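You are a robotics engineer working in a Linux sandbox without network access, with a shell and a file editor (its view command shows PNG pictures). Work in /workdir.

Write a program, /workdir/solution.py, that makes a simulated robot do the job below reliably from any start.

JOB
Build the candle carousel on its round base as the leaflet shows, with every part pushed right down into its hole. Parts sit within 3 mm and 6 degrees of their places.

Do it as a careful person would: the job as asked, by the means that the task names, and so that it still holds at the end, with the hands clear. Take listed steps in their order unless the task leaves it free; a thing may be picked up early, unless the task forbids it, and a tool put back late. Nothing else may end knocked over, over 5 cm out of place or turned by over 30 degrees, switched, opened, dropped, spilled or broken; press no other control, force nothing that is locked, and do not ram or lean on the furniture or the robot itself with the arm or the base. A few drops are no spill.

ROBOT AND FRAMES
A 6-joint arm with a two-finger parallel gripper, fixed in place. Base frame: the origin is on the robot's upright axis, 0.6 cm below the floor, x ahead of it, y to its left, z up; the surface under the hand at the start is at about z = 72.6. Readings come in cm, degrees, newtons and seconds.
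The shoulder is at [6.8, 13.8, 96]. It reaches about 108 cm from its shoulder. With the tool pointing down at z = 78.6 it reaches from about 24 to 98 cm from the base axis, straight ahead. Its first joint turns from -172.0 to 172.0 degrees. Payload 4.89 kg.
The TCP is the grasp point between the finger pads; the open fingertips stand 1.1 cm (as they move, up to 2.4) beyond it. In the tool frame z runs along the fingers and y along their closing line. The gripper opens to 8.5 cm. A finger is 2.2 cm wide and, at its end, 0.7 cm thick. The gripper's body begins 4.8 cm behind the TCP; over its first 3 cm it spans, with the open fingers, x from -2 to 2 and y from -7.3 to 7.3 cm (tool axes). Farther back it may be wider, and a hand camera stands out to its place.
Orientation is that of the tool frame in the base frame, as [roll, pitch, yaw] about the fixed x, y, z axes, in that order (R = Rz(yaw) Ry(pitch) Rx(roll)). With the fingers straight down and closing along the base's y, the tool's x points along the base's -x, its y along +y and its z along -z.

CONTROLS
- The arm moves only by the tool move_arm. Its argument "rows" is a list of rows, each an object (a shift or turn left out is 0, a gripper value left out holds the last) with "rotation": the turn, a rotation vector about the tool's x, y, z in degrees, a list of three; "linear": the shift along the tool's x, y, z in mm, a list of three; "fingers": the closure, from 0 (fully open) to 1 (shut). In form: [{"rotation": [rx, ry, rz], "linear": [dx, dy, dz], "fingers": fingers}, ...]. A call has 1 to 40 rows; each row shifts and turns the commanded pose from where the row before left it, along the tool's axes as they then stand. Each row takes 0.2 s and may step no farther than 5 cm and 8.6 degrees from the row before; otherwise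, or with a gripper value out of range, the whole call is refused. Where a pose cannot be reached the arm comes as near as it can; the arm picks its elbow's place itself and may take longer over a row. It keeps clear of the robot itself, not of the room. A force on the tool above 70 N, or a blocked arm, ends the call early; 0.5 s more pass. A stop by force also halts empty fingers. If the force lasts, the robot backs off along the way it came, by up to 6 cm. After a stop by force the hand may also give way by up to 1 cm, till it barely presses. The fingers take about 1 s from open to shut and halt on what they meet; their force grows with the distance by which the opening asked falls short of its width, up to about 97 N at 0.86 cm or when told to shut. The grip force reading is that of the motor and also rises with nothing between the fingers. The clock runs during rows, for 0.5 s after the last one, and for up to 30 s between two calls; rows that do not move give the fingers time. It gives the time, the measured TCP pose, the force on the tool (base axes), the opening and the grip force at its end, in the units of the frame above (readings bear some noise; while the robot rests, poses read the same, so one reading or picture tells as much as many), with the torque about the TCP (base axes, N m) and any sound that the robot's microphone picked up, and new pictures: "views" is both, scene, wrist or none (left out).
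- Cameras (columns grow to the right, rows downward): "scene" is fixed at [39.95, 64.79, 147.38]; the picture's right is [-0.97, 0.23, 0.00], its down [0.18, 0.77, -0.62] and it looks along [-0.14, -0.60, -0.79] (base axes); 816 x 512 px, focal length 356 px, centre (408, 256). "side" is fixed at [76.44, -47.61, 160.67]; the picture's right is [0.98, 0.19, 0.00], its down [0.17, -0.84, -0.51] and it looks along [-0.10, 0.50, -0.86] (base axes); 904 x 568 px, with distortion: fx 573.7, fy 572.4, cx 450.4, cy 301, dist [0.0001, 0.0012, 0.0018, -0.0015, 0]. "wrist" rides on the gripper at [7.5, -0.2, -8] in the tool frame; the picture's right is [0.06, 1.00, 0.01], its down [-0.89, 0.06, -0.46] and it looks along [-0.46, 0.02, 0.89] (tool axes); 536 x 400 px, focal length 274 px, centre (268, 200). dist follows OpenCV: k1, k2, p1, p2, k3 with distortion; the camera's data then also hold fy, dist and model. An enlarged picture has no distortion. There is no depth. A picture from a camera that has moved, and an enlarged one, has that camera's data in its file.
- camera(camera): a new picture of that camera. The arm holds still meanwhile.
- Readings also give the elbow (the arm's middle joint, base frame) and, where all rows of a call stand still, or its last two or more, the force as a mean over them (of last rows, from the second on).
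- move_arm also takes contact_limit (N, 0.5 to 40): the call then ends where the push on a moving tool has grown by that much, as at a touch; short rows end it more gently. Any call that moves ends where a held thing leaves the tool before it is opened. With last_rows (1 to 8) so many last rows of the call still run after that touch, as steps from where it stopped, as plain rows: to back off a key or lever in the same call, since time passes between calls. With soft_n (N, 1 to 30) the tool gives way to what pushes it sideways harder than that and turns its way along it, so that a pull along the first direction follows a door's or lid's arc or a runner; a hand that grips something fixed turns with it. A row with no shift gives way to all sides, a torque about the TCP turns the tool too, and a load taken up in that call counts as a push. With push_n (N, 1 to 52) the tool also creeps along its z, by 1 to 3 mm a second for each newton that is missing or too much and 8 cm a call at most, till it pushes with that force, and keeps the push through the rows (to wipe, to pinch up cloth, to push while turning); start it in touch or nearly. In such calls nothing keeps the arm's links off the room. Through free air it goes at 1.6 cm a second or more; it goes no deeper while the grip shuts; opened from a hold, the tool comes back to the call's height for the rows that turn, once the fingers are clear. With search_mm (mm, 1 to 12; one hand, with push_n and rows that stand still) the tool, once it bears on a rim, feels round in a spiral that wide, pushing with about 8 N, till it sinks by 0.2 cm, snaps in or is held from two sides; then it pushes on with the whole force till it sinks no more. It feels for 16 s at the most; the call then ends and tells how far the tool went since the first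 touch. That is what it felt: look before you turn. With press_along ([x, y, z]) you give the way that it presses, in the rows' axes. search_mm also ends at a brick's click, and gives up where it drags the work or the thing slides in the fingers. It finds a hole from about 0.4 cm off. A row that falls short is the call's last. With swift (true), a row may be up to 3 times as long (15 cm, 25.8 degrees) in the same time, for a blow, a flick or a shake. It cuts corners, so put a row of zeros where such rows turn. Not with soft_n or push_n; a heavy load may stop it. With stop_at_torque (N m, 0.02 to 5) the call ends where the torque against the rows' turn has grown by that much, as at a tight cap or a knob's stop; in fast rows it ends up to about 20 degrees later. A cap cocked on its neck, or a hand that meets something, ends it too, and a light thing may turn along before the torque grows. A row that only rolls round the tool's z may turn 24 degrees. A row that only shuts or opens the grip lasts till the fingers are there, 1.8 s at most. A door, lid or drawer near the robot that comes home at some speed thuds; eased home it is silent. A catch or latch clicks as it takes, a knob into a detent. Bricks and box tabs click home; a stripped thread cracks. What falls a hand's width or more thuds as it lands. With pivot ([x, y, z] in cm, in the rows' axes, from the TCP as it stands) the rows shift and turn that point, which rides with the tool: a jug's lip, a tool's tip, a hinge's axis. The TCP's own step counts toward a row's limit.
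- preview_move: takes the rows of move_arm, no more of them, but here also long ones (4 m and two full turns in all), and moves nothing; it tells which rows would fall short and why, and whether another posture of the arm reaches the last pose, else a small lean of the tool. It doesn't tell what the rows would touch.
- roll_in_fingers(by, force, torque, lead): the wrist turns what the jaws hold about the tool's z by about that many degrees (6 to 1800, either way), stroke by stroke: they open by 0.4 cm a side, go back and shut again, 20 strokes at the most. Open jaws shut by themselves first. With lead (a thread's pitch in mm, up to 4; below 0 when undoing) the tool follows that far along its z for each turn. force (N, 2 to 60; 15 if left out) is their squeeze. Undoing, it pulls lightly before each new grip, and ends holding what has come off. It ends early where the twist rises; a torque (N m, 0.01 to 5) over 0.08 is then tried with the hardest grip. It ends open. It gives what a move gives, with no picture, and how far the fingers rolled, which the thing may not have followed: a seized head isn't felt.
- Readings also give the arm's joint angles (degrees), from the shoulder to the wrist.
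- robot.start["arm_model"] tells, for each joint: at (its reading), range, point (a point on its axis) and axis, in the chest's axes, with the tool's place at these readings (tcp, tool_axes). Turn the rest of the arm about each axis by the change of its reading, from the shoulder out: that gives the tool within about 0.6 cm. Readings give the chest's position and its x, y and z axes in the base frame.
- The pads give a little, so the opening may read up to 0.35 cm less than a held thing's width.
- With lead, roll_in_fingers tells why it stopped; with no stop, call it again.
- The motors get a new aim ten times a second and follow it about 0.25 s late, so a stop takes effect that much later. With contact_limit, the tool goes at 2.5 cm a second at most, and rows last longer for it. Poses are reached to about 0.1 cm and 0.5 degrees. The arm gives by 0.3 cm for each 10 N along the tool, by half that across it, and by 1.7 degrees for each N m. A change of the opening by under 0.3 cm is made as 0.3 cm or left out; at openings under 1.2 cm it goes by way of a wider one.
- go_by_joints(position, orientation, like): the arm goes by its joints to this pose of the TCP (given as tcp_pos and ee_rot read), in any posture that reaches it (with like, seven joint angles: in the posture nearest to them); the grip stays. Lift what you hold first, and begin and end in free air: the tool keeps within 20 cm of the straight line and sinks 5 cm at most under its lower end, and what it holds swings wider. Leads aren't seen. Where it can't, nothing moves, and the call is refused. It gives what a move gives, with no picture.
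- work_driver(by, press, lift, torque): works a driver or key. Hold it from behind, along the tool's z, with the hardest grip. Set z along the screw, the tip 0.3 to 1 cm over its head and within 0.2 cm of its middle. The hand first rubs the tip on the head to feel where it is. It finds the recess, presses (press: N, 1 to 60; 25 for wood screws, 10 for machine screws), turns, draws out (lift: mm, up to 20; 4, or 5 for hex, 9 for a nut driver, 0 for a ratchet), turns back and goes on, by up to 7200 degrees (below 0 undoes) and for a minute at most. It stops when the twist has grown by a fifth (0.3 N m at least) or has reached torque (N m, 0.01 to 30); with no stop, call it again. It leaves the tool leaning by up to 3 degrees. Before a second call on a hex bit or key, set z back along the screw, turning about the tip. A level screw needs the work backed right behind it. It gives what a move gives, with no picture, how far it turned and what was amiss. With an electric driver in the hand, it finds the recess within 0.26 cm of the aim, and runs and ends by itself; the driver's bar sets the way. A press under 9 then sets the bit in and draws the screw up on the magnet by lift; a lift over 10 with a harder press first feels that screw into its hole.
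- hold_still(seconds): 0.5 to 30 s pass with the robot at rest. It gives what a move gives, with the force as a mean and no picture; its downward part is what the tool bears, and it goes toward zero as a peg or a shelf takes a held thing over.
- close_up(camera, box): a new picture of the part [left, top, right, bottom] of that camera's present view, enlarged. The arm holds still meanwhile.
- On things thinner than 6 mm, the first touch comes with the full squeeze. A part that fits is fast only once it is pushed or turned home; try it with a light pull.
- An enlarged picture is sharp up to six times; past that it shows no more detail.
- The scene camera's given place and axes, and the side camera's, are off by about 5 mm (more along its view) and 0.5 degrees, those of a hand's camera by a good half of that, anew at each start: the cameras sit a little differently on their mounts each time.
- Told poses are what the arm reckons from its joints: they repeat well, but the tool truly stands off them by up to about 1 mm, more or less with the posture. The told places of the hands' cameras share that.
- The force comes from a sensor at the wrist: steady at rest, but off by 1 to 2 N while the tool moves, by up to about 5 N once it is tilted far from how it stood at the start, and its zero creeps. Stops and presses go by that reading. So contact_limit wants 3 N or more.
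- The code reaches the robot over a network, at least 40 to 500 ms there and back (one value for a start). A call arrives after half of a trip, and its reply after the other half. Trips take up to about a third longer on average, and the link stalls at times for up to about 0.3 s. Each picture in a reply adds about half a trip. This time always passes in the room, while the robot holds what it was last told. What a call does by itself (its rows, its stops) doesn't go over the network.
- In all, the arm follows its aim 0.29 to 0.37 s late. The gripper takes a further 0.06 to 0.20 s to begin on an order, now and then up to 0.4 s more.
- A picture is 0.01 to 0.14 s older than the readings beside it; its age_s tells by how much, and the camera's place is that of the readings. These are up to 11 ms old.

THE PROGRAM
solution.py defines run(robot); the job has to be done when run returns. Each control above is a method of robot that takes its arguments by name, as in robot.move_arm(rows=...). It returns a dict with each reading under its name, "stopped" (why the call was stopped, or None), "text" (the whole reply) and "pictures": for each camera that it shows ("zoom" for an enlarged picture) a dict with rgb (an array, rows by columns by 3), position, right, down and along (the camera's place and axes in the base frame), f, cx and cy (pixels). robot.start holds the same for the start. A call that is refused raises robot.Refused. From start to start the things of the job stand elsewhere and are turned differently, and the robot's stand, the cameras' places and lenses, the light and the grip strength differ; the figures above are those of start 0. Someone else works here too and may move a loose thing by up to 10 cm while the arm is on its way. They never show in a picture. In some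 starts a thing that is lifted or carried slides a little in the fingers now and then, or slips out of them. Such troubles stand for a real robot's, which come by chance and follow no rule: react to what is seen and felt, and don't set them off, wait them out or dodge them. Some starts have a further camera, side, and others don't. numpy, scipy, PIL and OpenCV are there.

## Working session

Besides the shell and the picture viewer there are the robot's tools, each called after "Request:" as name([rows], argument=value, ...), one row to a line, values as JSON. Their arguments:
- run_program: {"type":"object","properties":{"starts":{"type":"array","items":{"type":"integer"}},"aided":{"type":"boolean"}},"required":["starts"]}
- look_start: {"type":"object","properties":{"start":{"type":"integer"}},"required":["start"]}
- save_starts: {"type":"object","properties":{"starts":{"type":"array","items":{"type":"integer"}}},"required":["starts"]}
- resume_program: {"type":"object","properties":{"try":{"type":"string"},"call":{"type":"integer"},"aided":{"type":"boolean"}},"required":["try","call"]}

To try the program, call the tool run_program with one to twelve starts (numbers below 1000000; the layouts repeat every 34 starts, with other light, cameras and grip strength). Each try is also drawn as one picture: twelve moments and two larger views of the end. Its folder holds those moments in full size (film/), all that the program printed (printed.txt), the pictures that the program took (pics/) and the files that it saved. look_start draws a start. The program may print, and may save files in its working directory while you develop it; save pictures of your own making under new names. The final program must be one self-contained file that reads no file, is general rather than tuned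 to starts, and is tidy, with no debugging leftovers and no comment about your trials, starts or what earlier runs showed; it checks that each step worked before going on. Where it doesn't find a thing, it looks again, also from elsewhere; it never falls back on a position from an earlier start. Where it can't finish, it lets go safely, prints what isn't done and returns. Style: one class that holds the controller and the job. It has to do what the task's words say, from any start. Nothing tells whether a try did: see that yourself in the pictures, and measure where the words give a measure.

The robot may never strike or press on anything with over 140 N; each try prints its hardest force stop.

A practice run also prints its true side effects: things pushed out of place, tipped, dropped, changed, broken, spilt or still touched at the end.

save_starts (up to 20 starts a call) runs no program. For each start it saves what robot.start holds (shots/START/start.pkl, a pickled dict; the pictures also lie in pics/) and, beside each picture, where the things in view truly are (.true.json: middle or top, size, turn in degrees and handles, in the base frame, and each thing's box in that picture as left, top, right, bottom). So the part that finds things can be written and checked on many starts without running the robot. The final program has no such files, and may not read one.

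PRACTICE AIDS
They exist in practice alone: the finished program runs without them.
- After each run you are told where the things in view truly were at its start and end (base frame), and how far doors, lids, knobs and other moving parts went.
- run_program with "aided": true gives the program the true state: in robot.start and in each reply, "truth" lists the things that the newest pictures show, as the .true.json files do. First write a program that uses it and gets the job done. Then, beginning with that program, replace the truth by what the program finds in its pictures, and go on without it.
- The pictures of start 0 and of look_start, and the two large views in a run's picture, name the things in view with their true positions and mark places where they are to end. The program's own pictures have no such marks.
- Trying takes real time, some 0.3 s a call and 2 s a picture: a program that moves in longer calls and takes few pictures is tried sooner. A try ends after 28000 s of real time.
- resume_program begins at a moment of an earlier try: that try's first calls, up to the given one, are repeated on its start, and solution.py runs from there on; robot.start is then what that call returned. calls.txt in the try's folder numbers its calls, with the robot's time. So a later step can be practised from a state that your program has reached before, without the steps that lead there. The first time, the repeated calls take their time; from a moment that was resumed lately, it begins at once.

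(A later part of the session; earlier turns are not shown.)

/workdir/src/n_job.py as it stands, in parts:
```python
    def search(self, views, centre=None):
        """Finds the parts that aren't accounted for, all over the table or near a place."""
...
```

Request:
run_program(starts=[7,15,17,22,31,2,13,28], aided=true)

```text
start 7: the program ran to its end; ended at 929 s after 572 calls; force stops 0; side effects: none; picture: runs/016_start7/film.png
truly, at the start (base frame, cm): carousel turntable middle [75.4, 29.8, 82.5], turned -40.0 degrees; small turned tree middle [22.5, 32.3, 74.7], turned 165.0 degrees; small turned tree middle [47.1, 11.7, 74.7], turned -150.0 degrees; small turned tree middle [68.4, 45.3, 74.7], turned -60.0 degrees; turned pillar middle [78.5, 20.5, 80.5], turned -40.0 degrees; turned pillar middle [82.4, 25.1, 80.5], turned 48.0 degrees; turned pillar middle [82.5, 17.1, 80.5], turned 25.0 degrees; turned pillar middle [86.4, 21.7, 80.5], turned 80.0 degrees; carousel cross middle [68.5, 7.6, 73.1], turned -177.0 degrees; thin candle middle [34.7, 31.6, 76.4], turned -108.0 degrees; thin candle middle [38.1, 35.6, 76.4], turned 10.0 degrees; thin candle middle [46.5, 49.2, 76.4], turned 89.0 degrees; thin candle middle [49.6, 53.2, 76.4], turned 79.0 degrees; vane hub middle [53.7, 13.0, 74.6], turned -115.0 degrees; wooden vane middle [18.0, 41.3, 74.0], turned -16.0 degrees; wooden vane middle [29.4, 42.1, 74.7], turned 140.0 degrees
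truly, at the end (base frame, cm): carousel turntable middle [56.2, 32.9, 83.1], turned -10.0 degrees; small turned tree middle [59.0, 33.9, 77.7], turned 135.0 degrees; small turned tree middle [53.9, 34.9, 77.7], turned -73.0 degrees; small turned tree middle [55.6, 29.9, 77.7], turned -101.0 degrees; turned pillar middle [56.7, 26.4, 80.5], turned -9.0 degrees; turned pillar middle [55.6, 39.4, 80.5], turned -158.0 degrees; turned pillar middle [62.7, 33.5, 80.5], turned 60.0 degrees; turned pillar middle [49.6, 32.4, 80.5], turned 72.0 degrees; carousel cross middle [56.2, 32.9, 87.1], turned -175.0 degrees; thin candle middle [61.7, 39.5, 78.2], turned -137.0 degrees; thin candle middle [49.5, 38.5, 78.2], turned -34.0 degrees; thin candle middle [62.8, 27.3, 78.2], turned -116.0 degrees; thin candle middle [50.5, 26.4, 78.2], turned 122.0 degrees; vane hub middle [56.1, 32.9, 93.0], turned -101.0 degrees; wooden vane middle [50.4, 31.0, 93.2], turned -161.0 degrees; wooden vane middle [54.9, 27.0, 93.5], turned -101.0 degrees

start 15: the program ran to its end; ended at 84 s after 77 calls; force stops 0; side effects: none; picture: runs/016_start15/film.png
truly, at the start (base frame, cm): carousel turntable middle [81.8, 23.3, 83.1], turned 92.0 degrees; small turned tree middle [37.8, 24.7, 76.2], turned -44.0 degrees; small turned tree middle [54.3, 17.0, 76.2], turned 168.0 degrees; small turned tree middle [46.5, 16.2, 76.2], turned -150.0 degrees; turned pillar middle [84.4, 14.0, 81.2], turned 105.0 degrees; turned pillar middle [88.4, 18.3, 81.2], turned 64.0 degrees; turned pillar middle [88.1, 10.5, 81.2], turned -115.0 degrees; turned pillar middle [92.2, 14.8, 81.2], turned -4.0 degrees; carousel cross middle [71.9, 1.8, 73.8], turned 20.0 degrees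; thin candle middle [42.0, 27.3, 77.1], turned -154.0 degrees; thin candle middle [45.6, 31.1, 77.1], turned 18.0 degrees; thin candle middle [54.8, 44.4, 77.1], turned 76.0 degrees; thin candle middle [59.5, 45.7, 77.1], turned 50.0 degrees; vane hub middle [53.2, 10.1, 75.3], turned 41.0 degrees; wooden vane middle [24.3, 39.9, 74.1], turned 135.0 degrees; wooden vane middle [37.4, 37.9, 75.5], turned 137.0 degrees
truly, at the end (base frame, cm): carousel turntable middle [81.8, 23.3, 83.1], turned 92.0 degrees; small turned tree middle [37.8, 24.7, 76.2], turned -44.0 degrees; small turned tree middle [54.3, 17.0, 76.2], turned 168.0 degrees; small turned tree middle [46.5, 16.2, 76.2], turned -150.0 degrees; turned pillar middle [84.4, 14.0, 81.2], turned 105.0 degrees; turned pillar middle [88.4, 18.3, 81.2], turned 64.0 degrees; turned pillar middle [88.1, 10.5, 81.2], turned -115.0 degrees; turned pillar middle [92.2, 14.8, 81.2], turned -4.0 degrees; carousel cross middle [71.9, 1.8, 73.8], turned 20.0 degrees; thin candle middle [42.0, 27.3, 77.1], turned -154.0 degrees; thin candle middle [45.6, 31.1, 77.1], turned 18.0 degrees; thin candle middle [54.8, 44.4, 77.1], turned 76.0 degrees; thin candle middle [59.5, 45.7, 77.1], turned 50.0 degrees; vane hub middle [53.2, 10.1, 75.3], turned 41.0 degrees; wooden vane middle [24.3, 39.9, 74.1], turned 135.0 degrees; wooden vane middle [37.4, 37.9, 75.5], turned 137.0 degrees
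Traceback (most recent call last):
  File "solution.py", line 1542, in run
    b.build()
    ~~~~~~~^^
  File "solution.py", line 1479, in build
    self.survey()
    ~~~~~~~~~~~^^
  File "solution.py", line 1177, in survey
    views = self.calibrate(self.find_tray() + self.look_round())
  File "solution.py", line 1159, in calibrate
    raise RuntimeError("the tray doesn't look as it should")
RuntimeError: the tray doesn't look as it should

start 17: the program ran to its end; ended at 386 s after 240 calls; force stops 0; side effects: carousel tree is still touched; picture: runs/016_start17/film.png
truly, at the start (base frame, cm): carousel turntable middle [97.3, 18.0, 75.1], turned -27.0 degrees; small turned tree middle [33.5, 24.9, 75.4], turned -14.0 degrees; small turned tree middle [46.1, 18.2, 76.3], turned 62.0 degrees; small turned tree middle [57.5, 10.5, 75.1], turned 144.0 degrees; turned pillar middle [82.9, 2.7, 81.2], turned 54.0 degrees; turned pillar middle [87.7, 6.2, 81.2], turned -38.0 degrees; turned pillar middle [85.9, -1.5, 81.2], turned -57.0 degrees; turned pillar middle [91.6, -0.1, 81.2], turned 152.0 degrees; carousel cross middle [69.3, -6.2, 73.9], turned 94.0 degrees; thin candle middle [43.0, 25.6, 77.2], turned 34.0 degrees; thin candle middle [50.0, 25.0, 77.2], turned -61.0 degrees; thin candle middle [59.9, 35.3, 77.2], turned 95.0 degrees; thin candle middle [65.2, 36.5, 77.2], turned 131.0 degrees; vane hub middle [59.2, 0.1, 75.4], turned -26.0 degrees; wooden vane middle [36.6, 31.4, 75.5], turned 126.0 degrees; wooden vane middle [41.0, 34.6, 75.5], turned 126.0 degrees
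truly, at the end (base frame, cm): carousel turntable middle [64.4, 19.6, 83.7], turned 37.0 degrees; small turned tree middle [61.3, 19.3, 78.5], turned 100.0 degrees; small turned tree middle [65.6, 22.4, 78.5], turned 35.0 degrees; small turned tree middle [74.2, 5.9, 79.0], turned -167.0 degrees; turned pillar middle [82.9, 2.7, 81.2], turned 54.0 degrees; turned pillar middle [87.7, 6.2, 81.2], turned -38.0 degrees; turned pillar middle [85.9, -1.5, 81.2], turned -57.0 degrees; turned pillar middle [91.6, -0.1, 81.2], turned 152.0 degrees; carousel cross middle [69.3, -6.2, 73.9], turned 94.0 degrees; thin candle middle [43.0, 25.6, 77.2], turned 34.0 degrees; thin candle middle [50.0, 25.0, 77.2], turned -61.0 degrees; thin candle middle [59.9, 35.3, 77.2], turned 95.0 degrees; thin candle middle [65.2, 36.5, 77.2], turned 131.0 degrees; vane hub middle [59.2, 0.1, 75.4], turned -26.0 degrees; wooden vane middle [36.6, 31.4, 75.5], turned 126.0 degrees; wooden vane middle [41.0, 34.6, 75.5], turned 126.0 degrees
there is no way to lay the tree down
here is no way to lay the {part.kind} down")
RuntimeError: there is no way to lay the tree down

During handling of the above exception, another exception occurred:

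Traceback (most recent call last):
  File "solution.py", line 1542, in run
    b.build()
    ~~~~~~~^^
  File "solution.py", line 1489, in build
    self.recover()
    ~~~~~~~~~~~~^^
  File "solution.py", line 1455, in recover
    self.lay_down()
    ~~~~~~~~~~~~~^^
  File "solution.py", line 1425, in lay_down
    raise RuntimeError(f"there is no way to lay the {part.kind} down")
RuntimeError: there is no way to lay the tree down

start 22: the program ran to its end; ended at 1327 s after 778 calls; force stops 0; side effects: none; picture: runs/016_start22/film.png
truly, at the start (base frame, cm): carousel turntable middle [84.1, 27.8, 82.8], turned -159.0 degrees; small turned tree middle [34.0, 29.3, 75.0], turned -162.0 degrees; small turned tree middle [53.0, 12.5, 75.0], turned 49.0 degrees; small turned tree middle [46.4, 21.4, 75.8], turned -50.0 degrees; turned pillar middle [87.0, 18.4, 80.9], turned 0.0 degrees; turned pillar middle [91.0, 22.9, 80.9], turned -6.0 degrees; turned pillar middle [92.6, 13.2, 80.9], turned -54.0 degrees; turned pillar middle [94.9, 19.4, 80.9], turned 31.0 degrees; carousel cross middle [77.5, 7.3, 73.4], turned -153.0 degrees; thin candle middle [43.4, 30.8, 76.7], turned 118.0 degrees; thin candle middle [46.9, 34.7, 76.7], turned -50.0 degrees; thin candle middle [59.0, 44.5, 76.7], turned 53.0 degrees; thin candle middle [62.0, 48.4, 76.7], turned 138.0 degrees; vane hub middle [64.1, 11.5, 74.9], turned 32.0 degrees; wooden vane middle [34.6, 37.3, 75.1], turned 138.0 degrees; wooden vane middle [30.8, 47.5, 73.3], turned -134.0 degrees
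truly, at the end (base frame, cm): carousel turntable middle [64.9, 31.4, 83.4], turned -159.0 degrees; small turned tree middle [68.0, 31.0, 78.0], turned 104.0 degrees; small turned tree middle [63.0, 29.1, 78.0], turned -164.0 degrees; small turned tree middle [63.8, 34.3, 78.0], turned -22.0 degrees; turned pillar middle [65.3, 24.9, 80.9], turned 44.0 degrees; turned pillar middle [64.5, 38.0, 80.9], turned -25.0 degrees; turned pillar middle [71.5, 31.8, 80.9], turned -75.0 degrees; turned pillar middle [58.4, 31.0, 80.9], turned 62.0 degrees; carousel cross middle [64.9, 31.4, 87.4], turned -176.0 degrees; thin candle middle [71.4, 25.7, 78.5], turned -173.0 degrees; thin candle middle [58.5, 37.2, 78.5], turned -2.0 degrees; thin candle middle [70.7, 37.9, 78.5], turned -146.0 degrees; thin candle middle [59.2, 25.0, 78.5], turned -164.0 degrees; vane hub middle [65.0, 31.4, 93.4], turned 52.0 degrees; wooden vane middle [61.3, 26.7, 94.1], turned -128.0 degrees; wooden vane middle [75.4, 10.3, 73.6], turned -131.0 degrees
the fingers didn't get the vane
the vane can't be put in as it is held
the vane can't be put in as it is held

start 31: the program ran to its end; ended at 1315 s after 708 calls; force stops 0; side effects: none; picture: runs/016_start31/film.png
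truly, at the start (base frame, cm): carousel turntable middle [79.9, 36.3, 82.6], turned 141.0 degrees; small turned tree middle [43.7, 30.0, 75.6], turned -38.0 degrees; small turned tree middle [45.2, 20.9, 72.7], turned -31.0 degrees; small turned tree middle [39.4, 26.6, 74.4], turned -86.0 degrees; turned pillar middle [83.6, 26.8, 80.5], turned 162.0 degrees; turned pillar middle [87.4, 31.7, 80.5], turned -89.0 degrees; turned pillar middle [87.9, 23.4, 80.5], turned 150.0 degrees; turned pillar middle [91.7, 28.4, 80.5], turned -157.0 degrees; carousel cross middle [73.7, 15.6, 72.8], turned -87.0 degrees; thin candle middle [37.6, 36.4, 76.2], turned -107.0 degrees; thin candle middle [41.0, 40.7, 76.2], turned 89.0 degrees; thin candle middle [48.6, 51.7, 76.2], turned 118.0 degrees; thin candle middle [54.1, 57.6, 76.2], turned 143.0 degrees; vane hub middle [60.1, 17.4, 74.4], turned -85.0 degrees; wooden vane middle [27.7, 38.7, 72.5], turned -121.0 degrees; wooden vane middle [23.3, 47.7, 73.7], turned 146.0 degrees
truly, at the end (base frame, cm): carousel turntable middle [59.9, 38.8, 83.2], turned 115.0 degrees; small turned tree middle [59.6, 35.6, 77.6], turned -92.0 degrees; small turned tree middle [62.8, 40.1, 77.6], turned 21.0 degrees; small turned tree middle [57.2, 40.6, 77.6], turned 111.0 degrees; turned pillar middle [53.2, 37.9, 80.5], turned -168.0 degrees; turned pillar middle [59.0, 45.5, 80.5], turned -101.0 degrees; turned pillar middle [66.6, 39.6, 80.5], turned -161.0 degrees; turned pillar middle [60.8, 32.0, 80.5], turned 67.0 degrees; carousel cross middle [59.9, 38.7, 87.4], turned -82.0 degrees; thin candle middle [67.0, 33.3, 78.0], turned -174.0 degrees; thin candle middle [54.4, 31.7, 78.0], turned -35.0 degrees; thin candle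 middle [65.4, 45.9, 78.0], turned 119.0 degrees; thin candle middle [52.8, 44.2, 78.0], turned -135.0 degrees; vane hub middle [59.8, 38.7, 93.5], turned -89.0 degrees; wooden vane middle [54.4, 35.5, 93.7], turned -149.0 degrees; wooden vane middle [59.8, 32.5, 93.9], turned -89.0 degrees
the hub isn't where it was

start 2: the program ran to its end; ended at 1074 s after 599 calls; force stops 0; side effects: none; picture: runs/016_start2/film.png
truly, at the start (base frame, cm): carousel turntable middle [78.9, 28.3, 83.2], turned -38.0 degrees; small turned tree middle [32.2, 23.0, 75.0], turned 150.0 degrees; small turned tree middle [45.7, 16.2, 75.9], turned 162.0 degrees; small turned tree middle [52.0, 14.7, 76.2], turned -38.0 degrees; turned pillar middle [82.6, 18.7, 81.1], turned 103.0 degrees; turned pillar middle [86.5, 23.7, 81.1], turned 47.0 degrees; turned pillar middle [87.0, 15.4, 81.1], turned -112.0 degrees; turned pillar middle [90.8, 20.3, 81.1], turned -131.0 degrees; carousel cross middle [72.4, 4.9, 73.3], turned 40.0 degrees; thin candle middle [36.5, 28.5, 76.8], turned 41.0 degrees; thin candle middle [39.9, 32.8, 76.8], turned 28.0 degrees; thin candle middle [51.5, 43.7, 76.8], turned -98.0 degrees; thin candle middle [50.2, 50.0, 76.8], turned 86.0 degrees; vane hub middle [59.7, 9.4, 74.9], turned -100.0 degrees; wooden vane middle [26.9, 34.7, 75.1], turned 142.0 degrees; wooden vane middle [30.5, 39.2, 75.1], turned 142.0 degrees
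truly, at the end (base frame, cm): carousel turntable middle [58.8, 30.7, 83.8], turned -12.0 degrees; small turned tree middle [61.9, 31.8, 78.2], turned 128.0 degrees; small turned tree middle [56.4, 32.9, 78.2], turned -104.0 degrees; small turned tree middle [58.1, 27.7, 78.2], turned -40.0 degrees; turned pillar middle [52.1, 29.9, 81.1], turned 96.0 degrees; turned pillar middle [58.0, 37.5, 81.1], turned -152.0 degrees; turned pillar middle [65.6, 31.6, 81.1], turned -81.0 degrees; turned pillar middle [59.6, 24.1, 81.1], turned -79.0 degrees; carousel cross middle [58.8, 30.8, 87.9], turned 96.0 degrees; thin candle middle [64.3, 37.9, 78.7], turned 44.0 degrees; thin candle middle [53.3, 23.7, 78.7], turned 125.0 degrees; thin candle middle [51.7, 36.3, 78.6], turned -109.0 degrees; thin candle middle [65.9, 25.2, 78.7], turned 51.0 degrees; vane hub middle [58.8, 30.8, 94.1], turned -99.0 degrees; wooden vane middle [57.9, 24.5, 94.7], turned -99.0 degrees; wooden vane middle [54.0, 34.7, 94.7], turned 141.0 degrees

start 13: the program ran to its end; ended at 607 s after 406 calls; force stops 0; side effects: carousel post is still touched; picture: runs/016_start13/film.png
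truly, at the start (base frame, cm): carousel turntable middle [77.2, 44.0, 83.0], turned -37.0 degrees; small turned tree middle [36.0, 35.1, 75.3], turned -52.0 degrees; small turned tree middle [43.2, 31.4, 75.3], turned 121.0 degrees; small turned tree middle [42.6, 50.9, 76.2], turned -163.0 degrees; turned pillar middle [80.8, 35.1, 81.1], turned 13.0 degrees; turned pillar middle [84.3, 39.8, 81.1], turned 4.0 degrees; turned pillar middle [83.6, 29.5, 80.8], turned 139.0 degrees; turned pillar middle [88.5, 36.7, 81.1], turned -153.0 degrees; carousel cross middle [70.1, 22.0, 73.8], turned 169.0 degrees; thin candle middle [39.0, 42.0, 77.1], turned -137.0 degrees; thin candle middle [39.4, 49.4, 77.1], turned 67.0 degrees; thin candle middle [49.4, 59.4, 77.1], turned -90.0 degrees; thin candle middle [52.4, 63.5, 77.1], turned -150.0 degrees; vane hub middle [58.0, 29.0, 75.3], turned -150.0 degrees; wooden vane middle [17.7, 50.9, 73.1], turned 104.0 degrees; wooden vane middle [31.5, 53.2, 75.4], turned 143.0 degrees
truly, at the end (base frame, cm): carousel turntable middle [58.2, 45.8, 83.6], turned -37.0 degrees; small turned tree middle [56.9, 48.5, 78.3], turned -21.0 degrees; small turned tree middle [56.4, 43.4, 78.3], turned 108.0 degrees; small turned tree middle [61.1, 45.5, 78.3], turned -180.0 degrees; turned pillar middle [57.0, 52.3, 84.2], turned 52.0 degrees; turned pillar middle [84.3, 39.8, 81.1], turned 4.0 degrees; turned pillar middle [65.2, 49.4, 75.6], turned -112.0 degrees; turned pillar middle [88.5, 36.7, 81.1], turned -153.0 degrees; carousel cross middle [70.1, 22.0, 73.8], turned 169.0 degrees; thin candle middle [39.0, 42.0, 77.1], turned -137.0 degrees; thin candle middle [39.4, 49.4, 77.1], turned 67.0 degrees; thin candle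 middle [49.4, 59.4, 77.1], turned -90.0 degrees; thin candle middle [52.4, 63.5, 77.1], turned -150.0 degrees; vane hub middle [58.0, 29.0, 75.3], turned -150.0 degrees; wooden vane middle [17.7, 50.9, 73.1], turned 104.0 degrees; wooden vane middle [31.5, 53.2, 75.4], turned 143.0 degrees
a turntable is missing
the arm didn't arrive (stopped in row 17: the held thing left the tool; the commanded pose is now the measured one)
the pillar doesn't find its hole
timeError(f"the {kind} doesn't find its hole")
RuntimeError: the pillar doesn't find its hole

During handling of the above exception, another exception occurred:

Traceback (most recent call last):
  File "solution.py", line 1542, in run
    b.build()
    ~~~~~~~^^
  File "solution.py", line 1489, in build
    self.recover()
    ~~~~~~~~~~~~^^
  File "solution.py", line 1455, in recover
    self.lay_down()
    ~~~~~~~~~~~~~^^
  File "solution.py", line 1425, in lay_down
    raise RuntimeError(f"there is no way to lay the {part.kind} down")
RuntimeError: there is no way to lay the pillar down

start 28: the program ran to its end; ended at 924 s after 551 calls; force stops 0; side effects: none; picture: runs/016_start28/film.png
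truly, at the start (base frame, cm): carousel turntable middle [69.8, 16.8, 83.3], turned 135.0 degrees; small turned tree middle [33.7, 21.9, 76.6], turned 127.0 degrees; small turned tree middle [27.2, 23.3, 75.7], turned -54.0 degrees; small turned tree middle [42.7, 36.2, 76.6], turned 54.0 degrees; turned pillar middle [75.9, 10.3, 81.8], turned 27.0 degrees; turned pillar middle [80.5, 14.5, 81.8], turned -91.0 degrees; turned pillar middle [79.6, 6.2, 81.8], turned 120.0 degrees; turned pillar middle [84.2, 10.5, 81.8], turned -162.0 degrees; carousel cross middle [64.2, 1.2, 74.1], turned 116.0 degrees; thin candle middle [32.3, 27.5, 77.5], turned -75.0 degrees; thin candle middle [36.3, 31.2, 77.5], turned -160.0 degrees; thin candle middle [48.1, 41.9, 77.5], turned -30.0 degrees; thin candle middle [52.1, 45.6, 77.5], turned 113.0 degrees; vane hub middle [42.9, 8.3, 75.7], turned -67.0 degrees; wooden vane middle [24.0, 35.2, 75.8], turned 132.0 degrees; wooden vane middle [28.2, 39.1, 75.8], turned 132.0 degrees
truly, at the end (base frame, cm): carousel turntable middle [54.6, 26.1, 84.4], turned 133.0 degrees; small turned tree middle [55.2, 23.0, 78.9], turned 95.0 degrees; small turned tree middle [51.6, 27.0, 78.9], turned 27.0 degrees; small turned tree middle [56.9, 28.2, 78.9], turned 35.0 degrees; turned pillar middle [47.7, 26.3, 81.8], turned 28.0 degrees; turned pillar middle [54.8, 32.8, 81.8], turned -83.0 degrees; turned pillar middle [54.2, 19.2, 81.8], turned -33.0 degrees; turned pillar middle [61.3, 25.7, 81.8], turned 165.0 degrees; carousel cross middle [54.5, 26.0, 88.6], turned 178.0 degrees; thin candle middle [47.9, 20.0, 79.3], turned 120.0 degrees; thin candle middle [61.1, 32.1, 79.3], turned 123.0 degrees; thin candle middle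 [60.6, 19.5, 79.3], turned -11.0 degrees; thin candle middle [48.5, 32.6, 79.3], turned 87.0 degrees; vane hub middle [54.5, 26.1, 94.7], turned -7.0 degrees; wooden vane middle [50.7, 21.1, 95.2], turned -127.0 degrees; wooden vane middle [60.7, 25.3, 95.5], turned -7.0 degrees
```

```bash
cd /workdir && cat ev.py base.py ed.py && grep -v "^[0-9]* c[0-9]* \(holder\|push\)" runs/016_start13/log.txt | cut -c1-230 | head -120
```

```text
from base import *
def shot(run,i):
    a=pickle.load(open(f'/workdir/runs/{run}/shot{i}.pkl','rb')); p=dict(a['pic']); p['rgb']=cv2.imdecode(p['rgb'],1)
    v=view_of(p,a['mount'],a['tool'],a['gap']); v.truth=a['truth']; v.raw=p; return v
def mk(d):
    t=thing_at(d['kind'],d['pose'],d['scale']); t.seat=d['seat']; return t
def state(run,call=None):
    fs=sorted(glob.glob(f'/workdir/runs/{run}/state*.pkl'),key=lambda f:int(f.split('state')[-1][:-4]))
    return pickle.load(open(fs[0] if call is None else f'/workdir/runs/{run}/state{call}.pkl','rb'))
def event(run,n):
    e=pickle.load(open(f'/workdir/runs/{run}/ev{n}.pkl','rb')); v=shot(run,e['shot']); v.colours=colours_in(v,Record(**state(run)['palette']))
    return v,[mk(d) for d in e['things']],[mk(d) for d in e['all']],e
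if __name__=='__main__':
    ims=[];lab=[]
    for a in sys.argv[1:]:
        if '_' in a: run=a; continue
        if a[0]=='s': ims.append(shot(run,int(a[1:])).raw['rgb']); lab.append(a); continue
        v,th,al,e=event(run,int(a)); ims.append(overlay(v,th,[t for t in al if all(t.kind!=q.kind or apart(t.shape,t.pose,q.pose)>1.5 for q in th)],2)); lab.append(a+e['tag'])
    mont(ims,min(len(ims),3 if len(ims)<7 else 4),labels=lab,size=(536,400) if len(ims)<7 else (402,300))
import glob,pickle,time,os,sys
_src=''.join(open(f).read() for f in sorted(glob.glob('/workdir/src/[a-y]_*.py'))); open('/tmp/all.py','w').write(_src); exec(compile(_src,'/tmp/all.py','exec'))
from dv import load,mont,Rof
np.set_printoptions(suppress=True,linewidth=200,precision=3)
def overlay(view,things,others=(),z=2):
    im=np.clip(view.image,0,255).astype(np.uint8); im=cv2.resize(im,None,fx=z,fy=z,interpolation=cv2.INTER_CUBIC)
    for t in things:
        c,o=visible_edges(view,t,[x for x in list(things)+list(others) if x is not t],600)
        for q,oo in zip(project(view,put(t.pose,t.shape.points[c]))[0],o): cv2.circle(im,tuple(np.round((q*z+(z-1)/2)*8).astype(int)),6,(0,255,0) if oo else (0,255,255),-1,cv2.LINE_AA,3)
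    return im
def survey(run):
    D=load(run); vs=[view_of(a['pic'],D['mount'],a['tool'],a['gap']) for a in D['log']]
    fx=[thing_at(k,D['tray'],D['scale']) for k in ('tray',)]
    return D,vs,fx
KIND={'carousel turntable':'turntable','small turned tree':'tree','turned pillar':'pillar','carousel cross':'cross','thin candle':'candle','vane hub':'hub','wooden vane':'vane'}
def truths(D):
    T={}
    for a in D['log']:
        tr=a.get('truth') or []
        for t in (tr['things'] if isinstance(tr,dict) else tr):
            if t['name'] in KIND: T[(t['name'],tuple(np.round(t['centre'])))]=t
    return list(T.values())
DBG=0
LOG=MARK=lambda *a,**k:None
def offline(run):
    D,vs,fx=survey(run); b=CarouselBuilder.__new__(CarouselBuilder); b.scale=D['scale']; b.fixed=[]; b.set_tray(D['tray']); b.held=None; b.failures=0; b.chance=np.random.default_rng(0)
    P=[thing_at(k,p,D['scale'] if k!='leaflet' else 1) for k,p in pickle.load(open(f'runs/{run}/parts.pkl','rb'))]
    b.fixed.append(P[0]); b.parts=P[1:]; return b
def sub(f,*pairs):
    import glob
    f=glob.glob(f'/workdir/src/{f}*')[0] if len(f)<3 else f
    s=open(f).read()
    for a,b in zip(pairs[::2],pairs[1::2]):
        if isinstance(a,tuple):
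            i=s.index(a[0]); j=s.index(a[1],i) if a[1] else len(s); s=s[:i]+b+s[j:]
        else:
            assert s.count(a)==1,(s.count(a),a); s=s.replace(a,b)
    open(f,'w').write(s)
== turntable 0 call 77 parts 19 real 203 cpu 56
1 c77 TROUBLE what=a turntable is missing
2 c145 review kind=candle support=0.72 samples=1113
3 c145 review kind=candle support=0.72 samples=1786
4 c145 review kind=candle support=0.71 samples=1767
5 c145 review kind=candle support=0.67 samples=1763
6 c145 review kind=cross support=0.73 samples=2218
7 c145 review kind=tree support=0.51 samples=2151
8 c145 review kind=tree support=0.46 samples=1083
9 c145 review kind=tree support=0.44 samples=1183
10 c145 review kind=hub support=0.68 samples=2184
11 c145 review kind=vane support=0.74 samples=2269
12 c145 review kind=vane support=0.72 samples=2018
13 c145 review kind=vane support=0.73 samples=2353
14 c145 review kind=vane support=0.71 samples=2426
15 c145 review kind=vane support=0.74 samples=2253
16 c145 review kind=vane support=0.74 samples=1334
17 c145 review kind=pillar support=0.58 samples=2139
18 c145 review kind=pillar support=0.57 samples=2377
19 c145 review kind=pillar support=0.55 samples=1539
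20 c145 review kind=pillar support=0.54 samples=2472
== turntable 0 call 145 parts 20 real 279 cpu 74
21 c150 before support=0.71 move=[0.01 -0.03 0.00] tilt=29.09 cost=0.98 skew=0.00 grip=[-4.65 0.00 8.95] axis=[0.50 0.00 -0.87]
22 c153 shut error=[-0.00 -0.05 -0.02] gap=-0.02 force=[-0.42 -0.28 -0.17] squeeze=75.20
23 c155 grip slid=False support=[0.71 0.71] move=[-0.13 -0.03 0.00] free=-0.02 turn=[0.07 0.93 -0.04]
24 c158 grip slid=False support=[0.71 0.71] move=[0.05 -0.02 -0.00] free=-0.02 turn=[-0.03 0.00 -0.11]
26 c160 grip slid=False support=[0.69 0.69] move=[-0.04 0.01 -0.00] free=-0.01 turn=[0.01 -0.08 -0.08]
27 c165 down nudge=[0.00 0.00 0.00] off=[-0.01 -0.05 -1.27] force=[0.26 0.38 1.08]
30 c170 seated support=[0.86 0.86 0.86] off=[0.02 0.04 -0.06] turn=[0.06 -0.05 -0.09]
== tree 0 call 170 parts 20 real 323 cpu 76
31 c175 before support=0.59 move=[-0.00 -0.04 0.00] tilt=19.94 cost=2.25 skew=0.00 grip=[0.56 0.00 3.66] axis=[-0.34 0.00 -0.94]
32 c178 shut error=[0.00 -0.01 -0.00] gap=-0.03 force=[0.24 -1.14 -0.63] squeeze=82.60
33 c180 grip slid=False support=[0.43 0.42] move=[0.04 -0.02 0.00] free=-0.07 turn=[-0.19 0.11 0.35]
34 c183 grip slid=False support=[0.46 0.47] move=[0.00 0.05 -0.00] free=-0.08 turn=[-0.05 0.01 0.09]
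36 c185 grip slid=False support=[0.44 0.44] move=[-0.05 0.00 0.00] free=-0.06 turn=[-0.02 -0.06 -0.04]
37 c188 down nudge=[0.00 0.00 0.00] off=[0.04 -0.04 -0.64] force=[0.15 -0.05 1.19]
41 c194 seated support=[0.59 0.26] off=[-0.03 -0.04 0.02] turn=[-0.44 0.22 -0.12]
== tree 1 call 194 parts 20 real 371 cpu 79
42 c199 before support=0.66 move=[0.06 0.01 0.00] tilt=20.57 cost=2.27 skew=0.00 grip=[0.56 -0.00 3.66] axis=[-0.34 0.00 -0.94]
43 c202 shut error=[-0.03 -0.07 0.05] gap=-0.00 force=[0.45 -1.17 -0.11] squeeze=88.80
44 c204 grip slid=False support=[0.41 0.42] move=[-0.04 -0.08 -0.00] free=0.03 turn=[-0.39 0.03 1.15]
45 c207 grip slid=False support=[0.48 0.50] move=[0.04 0.01 -0.00] free=0.13 turn=[0.10 0.02 -0.08]
47 c209 grip slid=False support=[0.46 0.47] move=[-0.02 0.01 0.00] free=0.10 turn=[0.12 0.20 0.16]
48 c212 down nudge=[0.00 0.00 0.00] off=[-0.04 0.04 -0.63] force=[-0.58 0.16 3.35]
51 c217 seated support=[0.58 0.24] off=[-0.04 -0.05 -0.02] turn=[-0.52 -0.37 0.66]
== tree 2 call 217 parts 20 real 410 cpu 82
52 c221 before support=0.61 move=[0.06 -0.01 0.00] tilt=20.27 cost=2.68 skew=0.00 grip=[0.56 0.00 3.66] axis=[-0.34 -0.00 -0.94]
53 c224 shut error=[0.01 0.00 0.05] gap=-0.03 force=[-0.64 -0.41 0.24] squeeze=82.40
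54 c226 grip slid=False support=[0.49 0.50] move=[-0.03 0.01 0.00] free=-0.01 turn=[-0.16 0.24 0.18]
55 c229 grip slid=False support=[0.47 0.46] move=[0.02 -0.01 -0.00] free=-0.04 turn=[0.02 0.05 -0.11]
57 c231 grip slid=False support=[0.45 0.47] move=[-0.04 0.02 -0.00] free=-0.06 turn=[-0.04 -0.11 -0.12]
58 c234 down nudge=[0.00 0.00 0.00] off=[0.01 0.07 -0.57] force=[0.22 0.28 0.26]
61 c239 seated support=[0.63 0.21] off=[-0.11 -0.02 0.05] turn=[0.29 -0.57 -1.46]
== pillar 0 call 239 parts 20 real 447 cpu 85
62 c243 before support=0.60 move=[0.01 -0.02 0.00] tilt=19.96 cost=0.32 skew=0.00 grip=[-3.21 0.00 9.52] axis=[0.34 -0.00 -0.94]
63 c246 shut error=[-0.01 0.00 -0.01] gap=-0.03 force=[0.15 -0.57 0.37] squeeze=81.80
64 c248 grip slid=False support=[0.51 0.52] move=[0.00 0.01 -0.00] free=0.04 turn=[0.11 -0.06 0.00]
65 c250 NOTE stopped=stopped in row 17: the held thing left the tool; the commanded pose is now the measured one heard=thud
66 c250 TROUBLE what=the arm didn't arrive (stopped in row 17: the held thing left the tool; the commanded pose is now the measured one)
67 c318 review kind=candle support=0.71 samples=1397
68 c318 review kind=candle support=0.72 samples=1894
69 c318 review kind=candle support=0.70 samples=1583
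70 c318 review kind=candle support=0.70 samples=1946
71 c318 review kind=cross support=0.71 samples=1960
72 c318 review kind=tree support=0.50 samples=2216
73 c318 review kind=tree support=0.45 samples=1740
74 c318 review kind=tree support=0.51 samples=2263
75 c318 review kind=hub support=0.68 samples=1569
76 c318 review kind=vane support=0.74 samples=2300
77 c318 review kind=vane support=0.73 samples=1947
78 c318 review kind=vane support=0.72 samples=2951
79 c318 review kind=vane support=0.68 samples=2856
80 c318 review kind=vane support=0.75 samples=2077
81 c318 review kind=vane support=0.76 samples=1253
82 c318 review kind=pillar support=0.10 samples=1424
83 c318 review kind=pillar support=0.56 samples=2083
84 c318 review kind=pillar support=0.60 samples=1704
85 c318 review kind=pillar support=0.53 samples=2196
86 c318 review kind=turntable support=0.65 samples=2832
== pillar 0 call 318 parts 19 real 553 cpu 121
87 c322 before support=0.50 move=[-0.01 0.01 0.00] tilt=10.03 cost=0.54 skew=0.00 grip=[-1.63 0.00 9.95] axis=[0.17 -0.00 -0.98]
88 c325 shut error=[0.05 0.00 -0.06] gap=-0.06 force=[0.15 -1.99 2.02] squeeze=77.20
89 c327 grip slid=False support=[0.43 0.44] move=[-0.00 0.02 -0.00] free=0.10 turn=[-0.01 -0.13 0.13]
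90 c330 grip slid=False support=[0.51 0.51] move=[0.01 0.01 -0.00] free=0.03 turn=[0.12 -0.00 -0.03]
92 c332 grip slid=False support=[0.51 0.51] move=[-0.01 -0.01 -0.00] free=0.01 turn=[0.06 0.10 0.05]
93 c337 down nudge=[0.00 0.00 0.00] off=[0.01 -0.01 -0.20] force=[-0.02 -0.09 1.03]
94 c341 down nudge=[-0.03 -0.06 0.00] off=[-0.01 -0.05 -0.26] force=[-0.72 1.02 0.54]
95 c344 down nudge=[-0.05 -0.11 0.00] off=[-0.04 -0.02 -0.29] force=[-0.09 0.33 -0.05]
96 c348 down nudge=[0.05 0.11 0.00] off=[0.03 0.05 -0.22] force=[-0.51 -0.17 -0.04]
97 c353 down nudge=[-0.12 -0.01 0.00] off=[-0.10 -0.03 -0.29] force=[1.09 -0.15 -1.18]
98 c359 down nudge=[0.12 0.01 0.00] off=[0.10 0.01 -0.21] force=[0.00 -0.46 0.60]
99 c364 down nudge=[0.07 -0.10 0.00] off=[0.00 -0.11 -0.23] force=[-0.73 0.43 -0.58]
100 c369 down nudge=[-0.07 0.10 0.00] off=[-0.03 0.14 -0.10] force=[1.03 -0.17 0.30]
102 c371 grip slid=False support=[0.51 0.51] move=[-0.01 0.00 -0.00] free=0.05 turn=[0.08 -0.18 0.02]
103 c375 down nudge=[0.00 0.00 0.00] off=[0.04 -0.02 -0.34] force=[0.35 0.16 -1.28]
104 c379 down nudge=[-0.05 -0.11 0.00] off=[-0.04 -0.03 -0.36] force=[0.69 0.87 -1.78]
105 c383 down nudge=[-0.11 -0.22 0.00] off=[-0.08 -0.20 0.04] force=[-0.13 -0.21 0.86]
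106 c387 down nudge=[0.11 0.22 0.00] off=[0.16 0.20 0.05] force=[-0.35 0.01 0.86]
107 c391 down nudge=[-0.24 -0.02 0.00] off=[-0.21 -0.02 0.06] force=[0.00 -0.01 1.10]
108 c395 down nudge=[0.24 0.02 0.00] off=[0.25 0.02 0.05] force=[-0.38 0.07 0.93]
109 c399 down nudge=[0.13 -0.20 0.00] off=[0.08 -0.13 -0.15] force=[0.05 0.05 0.63]
110 c404 down nudge=[-0.13 0.20 0.00] off=[-0.06 0.13 -0.11] force=[0.56 -0.02 0.68]
111 c405 TROUBLE what=the pillar doesn't find its hole
Traceback (most recent call last):
  File "solution.py", line 1485, in build
    self.add(kind)
    ~~~~~~~~^^^^^^
  File "solution.py", line 1447, in add
    self.insert()
    ~~~~~~~~~~~^^
  File "solution.py", line 1407, in insert
    home = self.enter(seat)
  File "solution.py", line 1368, in enter
    raise RuntimeError(f"the {kind} doesn't find its hole")
RuntimeError: the pillar doesn't find its hole

During handling of the above exception, another exception occurred:

Traceback (most recent call last):
  File "solution.py", line 1542, in run
```

View /workdir/runs/016_start7/film.png

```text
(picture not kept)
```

```bash
cd /workdir && cat > lg.py <<'E'
import sys,re,glob
def val(l,k):
    m=re.search(k+r'=(\[[^\]]*\]|\S+)',l); 
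    if not m: return None
    s=m.group(1)
    return [float(x) for x in s[1:-1].split()] if s[0]=='[' else s
for run in sys.argv[1:]:
  for f in sorted(glob.glob(f'/workdir/runs/{run}/log.txt')):
    print('#',f.split('/')[-2]); cur=''
    for l in open(f):
        l=l.rstrip(); w=l.split()
        if l.startswith('=='):
            if cur: print(cur)
            cur=f'{w[1][:4]}{w[2]} c{w[4]}'
            if w[1]=='None': cur+=' '+' '.join(w[5:])
            continue
        if len(w)<3 or not w[0].isdigit(): continue
        t=w[2]
        if t=='before': cur+=f' #{w[0]} t{float(val(l,"tilt")):.0f} ${float(val(l,"cost")):.1f}'+(f' skew{val(l,"skew")}' if float(val(l,"skew")) else '')
        elif t=='grip':
            if val(l,'slid')=='True': cur+=f' SLID#{w[0]}{val(l,"move")}'
        elif t=='down': cur+=f' d{val(l,"off")[2]:.2f}'
        elif t=='push': cur+=f' p{val(l,"off")[2]:.2f}/{val(l,"force")[2]:.0f}'
        elif t=='seated': cur+=f' s{val(l,"off")[2]:.2f}({max(val(l,"support")):.2f}) '+','.join('%.0f'%x for x in val(l,"turn"))
        elif t in('TROUBLE','NOTE','PREVIEW','laid'): cur+=' '+l[:110]
    print(cur)
E
python3 lg.py 016_start7 016_start2 016_start28
```

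```text
# 016_start7
turn0 c77 #1 t30 $0.7 d-1.22 p0.05/9 s-0.07(0.73) -0,-0,0
tree0 c100 #11 t20 $1.8 d-0.69 p-0.05/7 s0.03(0.68) 0,1,1
tree1 c123 #21 t20 $2.6 d-0.60 p0.04/7 s0.05(0.66) -0,0,1
tree2 c147 #31 t21 $3.3 d-0.69 p-0.11/7 p-0.11/9 s0.04(0.62) -0,-0,-4
pill0 c171 #42 t20 $0.3 d-0.14 d-1.16 p0.08/12 s0.01(0.60) -0,0,0
pill1 c197 #53 t20 $0.3 d-1.25 p-0.01/12 s-0.03(0.62) 0,-0,-0
pill2 c221 #63 t20 $0.3 d-1.23 p0.02/11 s-0.01(0.62) 0,-0,0
pill3 c243 #73 t20 $0.3 d-1.16 p0.08/13 s0.05(0.54) -0,0,0
cros0 c265 #83 t0 $1.1 d-0.35 p0.01/18 p0.01/23 s-0.01(0.67) 0,1,0
cand0 c291 #95 t0 $0.4 d-0.57 p-0.03/7 p-0.03/16 s-0.01(0.73) 0,-1,-0
cand1 c314 #106 t0 $0.4 d-0.46 p0.04/6 p0.04/16 s-0.04(0.73) -1,0,-0
cand2 c337 #117 t0 $0.4 d-0.42 p0.10/7 p0.09/16 s0.00(0.72) 0,0,-0
cand3 c360 #128 t20 $0.7 d-0.50 p0.01/7 p0.01/16 s0.01(0.65) 0,0,0
hub0 c383 #139 t0 $0.4 d-1.68 p-0.09/11 s-0.14(0.77) -0,-0,0
vane0 c406 #149 t4 $2.2 d-1.27 p-0.05/7 s0.19(0.62) -2,6,0
vane1 c430 #159 t4 $2.2 d-1.24 p-0.01/7 s0.22(0.65) 1,7,-1 p-0.00/11 p-0.00/12 s0.06(0.59) 1,6,-1
vane2 c463 #174 t4 $2.2 d-1.28 p-0.06/6 s0.25(0.68) 3,5,-1 p-0.11/11 p-0.12/12 s0.16(0.72) -0,6,-0
vane3 c495 #189 t36 $2.5 d-1.23 p-0.02/7 s0.10(0.68) -0,7,1
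vane4 c518 #199 t14 $2.7 d-1.30 p-0.09/7 s0.40(0.58) 3,6,-0 p0.04/11 p0.03/13 s0.17(0.70) 1,7,-0
vane5 c549 #214 t34 $4.8 d-1.33 p-0.13/5 p-0.15/7 s-0.21(0.73) -2,8,4
None20 c572 parts 20 real 1274 cpu 102
# 016_start2
turn0 c77 #1 t30 $0.7 d-1.33 p-0.01/9 s-0.05(0.74) -0,-0,-0
tree0 c100 #11 t20 $2.1 d-0.60 p0.09/8 s0.07(0.55) 0,-2,2
tree1 c122 #21 t19 $2.4 d-0.68 p-0.00/6 s0.04(0.70) -0,0,1
tree2 c144 #31 t20 $3.2 d-0.64 p-0.02/5 p-0.03/7 s-0.01(0.64) 0,0,-3
pill0 c167 #42 t20 $0.3 d-1.21 p0.08/10 s0.12(0.64) -0,0,0
pill1 c189 #52 t20 $0.3 d-1.36 p-0.07/10 s0.02(0.64) 0,0,-0
pill2 c213 #62 t20 $0.3 d-1.31 p-0.01/10 s0.02(0.68) -0,0,-0
pill3 c235 #72 t20 $0.3 d-1.26 p0.04/9 s0.05(0.59) 0,0,-0
cros0 c257 #82 t0 $1.1 d-0.33 p0.19/18 s0.42(0.56) 1,3,-0 p-0.01/25 p-0.07/36 p-0.13/37 p-0.14/37 s0.25(0.45) 2,1,0 p-0.46/28 s0.10(0.43) 3,1,0
cand0 c301 #104 t10 $0.2 d-0.77 p0.17/8 p0.17/16 s-0.01(0.71) 0,0,-0
cand1 c325 #115 t10 $0.2 d-1.52 p0.04/13 s-0.06(0.77) 0,1,0
cand2 c349 #125 t10 $0.2 d-1.50 p0.06/13 s-0.12(0.72) -1,-0,0
cand3 c371 #135 t10 $0.2 d-1.56 p-0.06/13 p-0.06/15 s-0.15(0.67) 1,0,-0
hub0 c396 #146 t0 $0.3 SLID#149[-0.33, 0.01, -0.41] d-1.71 p-0.08/10 s-0.14(0.73) 0,0,-0
vane0 c422 #157 t4 $2.1 d-1.30 p-0.01/6 s0.12(0.59) -2,6,1
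vane1 c446 #167 t3 $2.2 d-1.25 p-0.02/5 p-0.03/6 s0.28(0.73) -0,6,-0 p0.01/9 p0.01/11 s0.00(0.74) -2,4,-0
vane2 c480 #183 t4 $2.2 d-1.29 p-0.00/5 s-0.05(0.64) 0,6,0
vane3 c504 #193 t3 $2.7 d-1.26 p0.02/4 s0.17(0.69) 1,1,-0
vane4 c527 #203 t33 $5.2 d-1.28 p0.00/5 s0.11(0.66) -1,6,-3
vane5 c549 #213 t17 $18.0 skew90.00 216 c576 laid cost=8.39 parts=20
vane5 c576 #217 t23 $7.2 d-1.15 p0.13/5 s0.09(0.80) -1,5,-1
None20 c599 parts 20 real 1445 cpu 125
# 016_start28
turn0 c77 #1 t14 $0.4 d-1.32 p-0.00/10 s-0.08(0.78) -0,0,-0
tree0 c99 #11 t20 $1.7 d-0.67 p-0.04/7 p-0.04/9 s0.04(0.71) -0,-1,-0
tree1 c122 #22 t20 $2.3 d-0.66 p-0.03/4 p-0.05/5 s0.06(0.71) 0,1,2
tree2 c146 #33 t20 $3.0 d-0.65 p0.01/8 s0.07(0.69) 0,1,-1
pill0 c169 #43 t20 $0.3 d-1.25 p0.03/12 s-0.02(0.56) -0,0,-0
pill1 c191 #53 t20 $0.3 d-1.16 p0.13/12 s-0.04(0.60) -0,0,-0
pill2 c214 #63 t20 $0.3 d-1.28 p-0.02/12 s-0.00(0.59) -0,0,0
pill3 c236 #73 t20 $0.3 d-1.33 p-0.03/9 s-0.03(0.50) -0,-0,-0
cros0 c258 #83 t0 $1.1 d-0.42 p0.04/16 p-0.04/20 p-0.04/21 s0.11(0.57) 1,-1,-0
cand0 c285 #96 t10 $0.2 d-1.55 p-0.04/14 s-0.10(0.77) -0,0,-0
cand1 c308 #106 t10 $0.3 d-1.60 p-0.04/13 s-0.05(0.75) -0,0,-0
cand2 c330 #116 t10 $0.3 d-0.94 p0.02/9 p0.02/15 s-0.02(0.75) -1,1,0
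cand3 c354 #127 t10 $0.8 d-1.23 p-0.10/10 p-0.11/15 s-0.11(0.73) 0,-0,-0
hub0 c377 #138 t1 $1.2 d-1.74 p-0.14/11 s-0.11(0.76) 1,-0,6
vane0 c400 #148 t3 $2.2 d-1.33 p-0.06/5 s0.13(0.61) 0,7,0
vane1 c422 #158 t4 $2.2 d-1.29 p-0.03/6 s0.03(0.65) -2,6,0
vane2 c444 #168 t3 $2.2 d-1.29 p-0.06/6 p-0.07/7 s0.13(0.70) -1,2,-0
vane3 c469 #179 t3 $2.5 d-1.34 p-0.09/5 p-0.10/7 s0.21(0.64) 1,6,-1
vane4 c492 #190 t13 $3.0 d-1.32 p-0.28/3 p-0.40/5 s0.44(0.65) -2,7,0 p-0.03/8 p-0.03/11 s-0.32(0.67) -2,4,1
vane5 c525 #206 t17 $3.9 d-1.27 p-0.19/4 p-0.35/6 s0.10(0.62) 1,6,1
None20 c551 parts 20 real 1336 cpu 116
```

```bash
cd /workdir && python3 lg.py 016_start31 016_start22 016_start17
```

```text
# 016_start31
turn0 c77 #1 t30 $0.7 d-1.27 p0.05/8 s-0.00(0.74) 0,-0,0
tree0 c99 #11 t19 $2.1 d-0.67 p-0.06/6 p-0.08/7 s0.05(0.60) -1,1,-1
tree1 c122 #22 t20 $2.6 d-0.74 p-0.10/6 p-0.12/8 s0.00(0.73) -0,0,1
tree2 c147 #33 t15 $3.9 36 c173 laid cost=0.00 parts=20
tree2 c173 #37 t7 $4.0 40 c199 laid cost=0.00 parts=20
tree2 c199 #41 t5 $3.4 44 c225 laid cost=0.00 parts=20
tree2 c225 #45 t61 $11.1 d-0.69 p-0.10/6 p-0.10/7 s-0.06(0.61) 0,0,-2
pill0 c249 #56 t20 $0.3 d-1.24 p0.07/10 s0.05(0.62) 0,-0,-0
pill1 c273 #66 t20 $0.3 d-1.27 p0.03/10 s0.01(0.50) -0,0,-0
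pill2 c295 #76 t20 $0.3 d-1.31 p-0.01/9 s0.01(0.53) -0,-0,-0
pill3 c317 #86 t20 $0.3 d-1.26 p0.04/10 s0.09(0.55) -0,0,0
cros0 c340 #96 t0 $0.9 d-0.40 p0.07/17 p0.07/21 s0.05(0.56) 1,1,0
cand0 c368 #108 t10 $0.2 d-1.49 p0.06/13 s0.00(0.74) -0,0,-0
cand1 c391 #118 t10 $0.2 d-1.02 p-0.01/9 p-0.01/16 s-0.06(0.71) -0,-0,0
cand2 c414 #129 t10 $0.3 d-0.76 p-0.03/7 p-0.03/14 s-0.21(0.64) 0,1,-0
cand3 c439 #140 t10 $0.3 d-0.94 p-0.09/7 p-0.09/15 s0.02(0.70) 1,-1,-0
hub0 c462 #151 t0 $0.3 d-1.74 p-0.14/10 p-0.14/11 s-0.09(0.74) 0,1,0
vane0 c486 #162 t4 $2.1 d-1.34 p-0.06/5 s0.21(0.62) -0,7,0
vane1 c508 #172 t4 $2.1 d-1.35 p-0.07/6 s0.16(0.59) -2,4,-0
vane2 c530 #182 t4 $2.1 d-1.36 p-0.07/5 s0.07(0.66) -2,6,1
vane3 c554 #192 t32 $3.0 d-1.31 p-0.05/5 s0.23(0.71) -0,1,0 p0.02/8 p0.01/11 s0.14(0.69) 2,1,-0
vane4 c588 #207 t30 $5.0 d-1.20 p0.06/6 s0.25(0.58) -2,6,-1 p-0.18/10 p-0.19/12 s0.10(0.56) 1,6,-1
vane5 c624 #223 t16 $6.7 skew45.00 226 c651 laid cost=1.20 parts=20
vane5 c651 #227 t30 $5.7 232 c665 TROUBLE what=the hub isn't where it was 233 c683 laid cost=1.20 parts=20
vane5 c683 #234 t32 $5.5 d-1.32 p-0.15/4 p-0.25/5 p-0.26/6 s-0.31(0.67) -2,7,-3
None20 c708 parts 20 real 1733 cpu 161
# 016_start22
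turn0 c77 #1 t30 $0.7 d-1.25 p0.02/7 s-0.02(0.76) 0,-0,0
tree0 c100 #11 t20 $1.8 d-0.70 p-0.08/6 p-0.09/7 s0.05(0.58) -1,-1,-1
tree1 c125 #22 t20 $1.9 d-0.74 p-0.11/7 s0.04(0.68) -0,-0,0
tree2 c147 #32 t21 $2.2 d-0.50 p0.06/5 p0.05/6 s-0.02(0.58) -1,-1,0
pill0 c171 #43 t20 $0.3 d-1.20 p0.05/10 s0.09(0.49) 0,-0,0
pill1 c195 #53 t20 $0.3 d-1.24 p-0.00/11 s0.06(0.50) -0,0,-0
pill2 c217 #63 t20 $0.3 d-1.17 p0.08/11 s0.03(0.46) 0,-0,0
pill3 c240 #73 t20 $0.3 d-1.19 p0.06/12 s0.12(0.50) 0,0,-0
cros0 c263 #83 t0 $1.4 d-0.31 p0.07/18 p-0.07/21 p-0.07/22 s0.03(0.49) -1,-2,-1
cand0 c290 #96 t0 $0.4 d-0.86 p-0.12/9 p-0.12/16 s0.13(0.70) -1,-0,-0
cand1 c313 #107 t0 $0.4 d-1.37 p0.12/14 s0.01(0.70) -1,-0,0
cand2 c335 #117 t0 $0.4 d-0.65 p-0.09/8 p-0.09/16 s0.02(0.71) 0,-1,-0
cand3 c359 #128 t1 $0.6 SLID#131[0.15, 0.01, -0.01] d-0.40 p0.10/7 p0.10/15 s0.02(0.70) -0,-1,0
hub0 c384 #139 t0 $0.5 d-1.75 p-0.15/11 s-0.22(0.66) -0,0,-1
vane0 c408 #149 t4 $2.2 d-1.25 p-0.28/5 p-0.36/6 s0.20(0.57) -0,6,0
vane1 c431 #160 t3 $2.3 d-1.10 p0.12/6 s0.27(0.57) -2,6,-0 p-0.02/10 p-0.02/12 s0.17(0.58) 1,6,-1
vane2 c464 #175 t3 $2.3 d0.10 d0.10 d-1.01 p0.22/6 s0.13(0.58) -0,5,-0
vane3 c498 #188 t36 $4.3 d0.06 d-1.27 p-0.27/4 p-0.34/5 s0.30(0.59) 1,8,0 p-0.04/10 p-0.04/11 s0.01(0.61) 1,7,-0
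vane4 c536 #205 t15 $2.1 skew25.00 d-1.30 p-0.09/5 p-0.08/5 s0.29(0.63) 1,6,-0 p-0.00/8 p-0.00/10 s-0.15(0.50) 4,4,-1
vane5 c568 #221 t7 $8.1 223 c576 TROUBLE what=the fingers didn't get the vane
vane5 c644 #244 t10 $5.4 skew25.00 247 c653 TROUBLE what=the vane can't be put in as it is held 248 c672 laid cost=1.20 parts=20
vane5 c672 #249 t11 $2.0 skew25.00 252 c682 TROUBLE what=the vane can't be put in as it is held 253 c700 laid cost=1.20 parts=20
vane5 c700 #254 t30 $2.7 257 c726 laid cost=1.20 parts=20
vane5 c726 #258 t30 $4.1 261 c752 laid cost=1.20 parts=20
vane5 c752 #262 t31 $3.8 265 c778 laid cost=1.20 parts=20
None19 c778 parts 20 real 1785 cpu 165
# 016_start17
turn0 c77 #1 t38 $2.7 skew90.00 4 c104 laid cost=4.90 parts=20
turn0 c104 #5 t52 $7.7 d-1.25 p-0.01/6 s0.01(0.66) -0,0,-1
tree0 c126 #15 t20 $2.1 d-0.68 p-0.06/6 s-0.05(0.71) -0,0,-1
tree1 c149 #25 t21 $2.5 d-0.12 d-0.62 p-0.01/7 p-0.01/8 s0.04(0.67) -1,-1,-0
tree2 c178 #37 t6 $3.1 40 c204 laid cost=0.00 parts=20
tree2 c204 #41 t21 $3.8 44 c230 laid cost=0.00 parts=20
tree2 c230 #45 t22 $4.2 48 c239 TROUBLE what=there is no way to lay the tree down
None3 c240 parts 20 real 522 cpu 86
```

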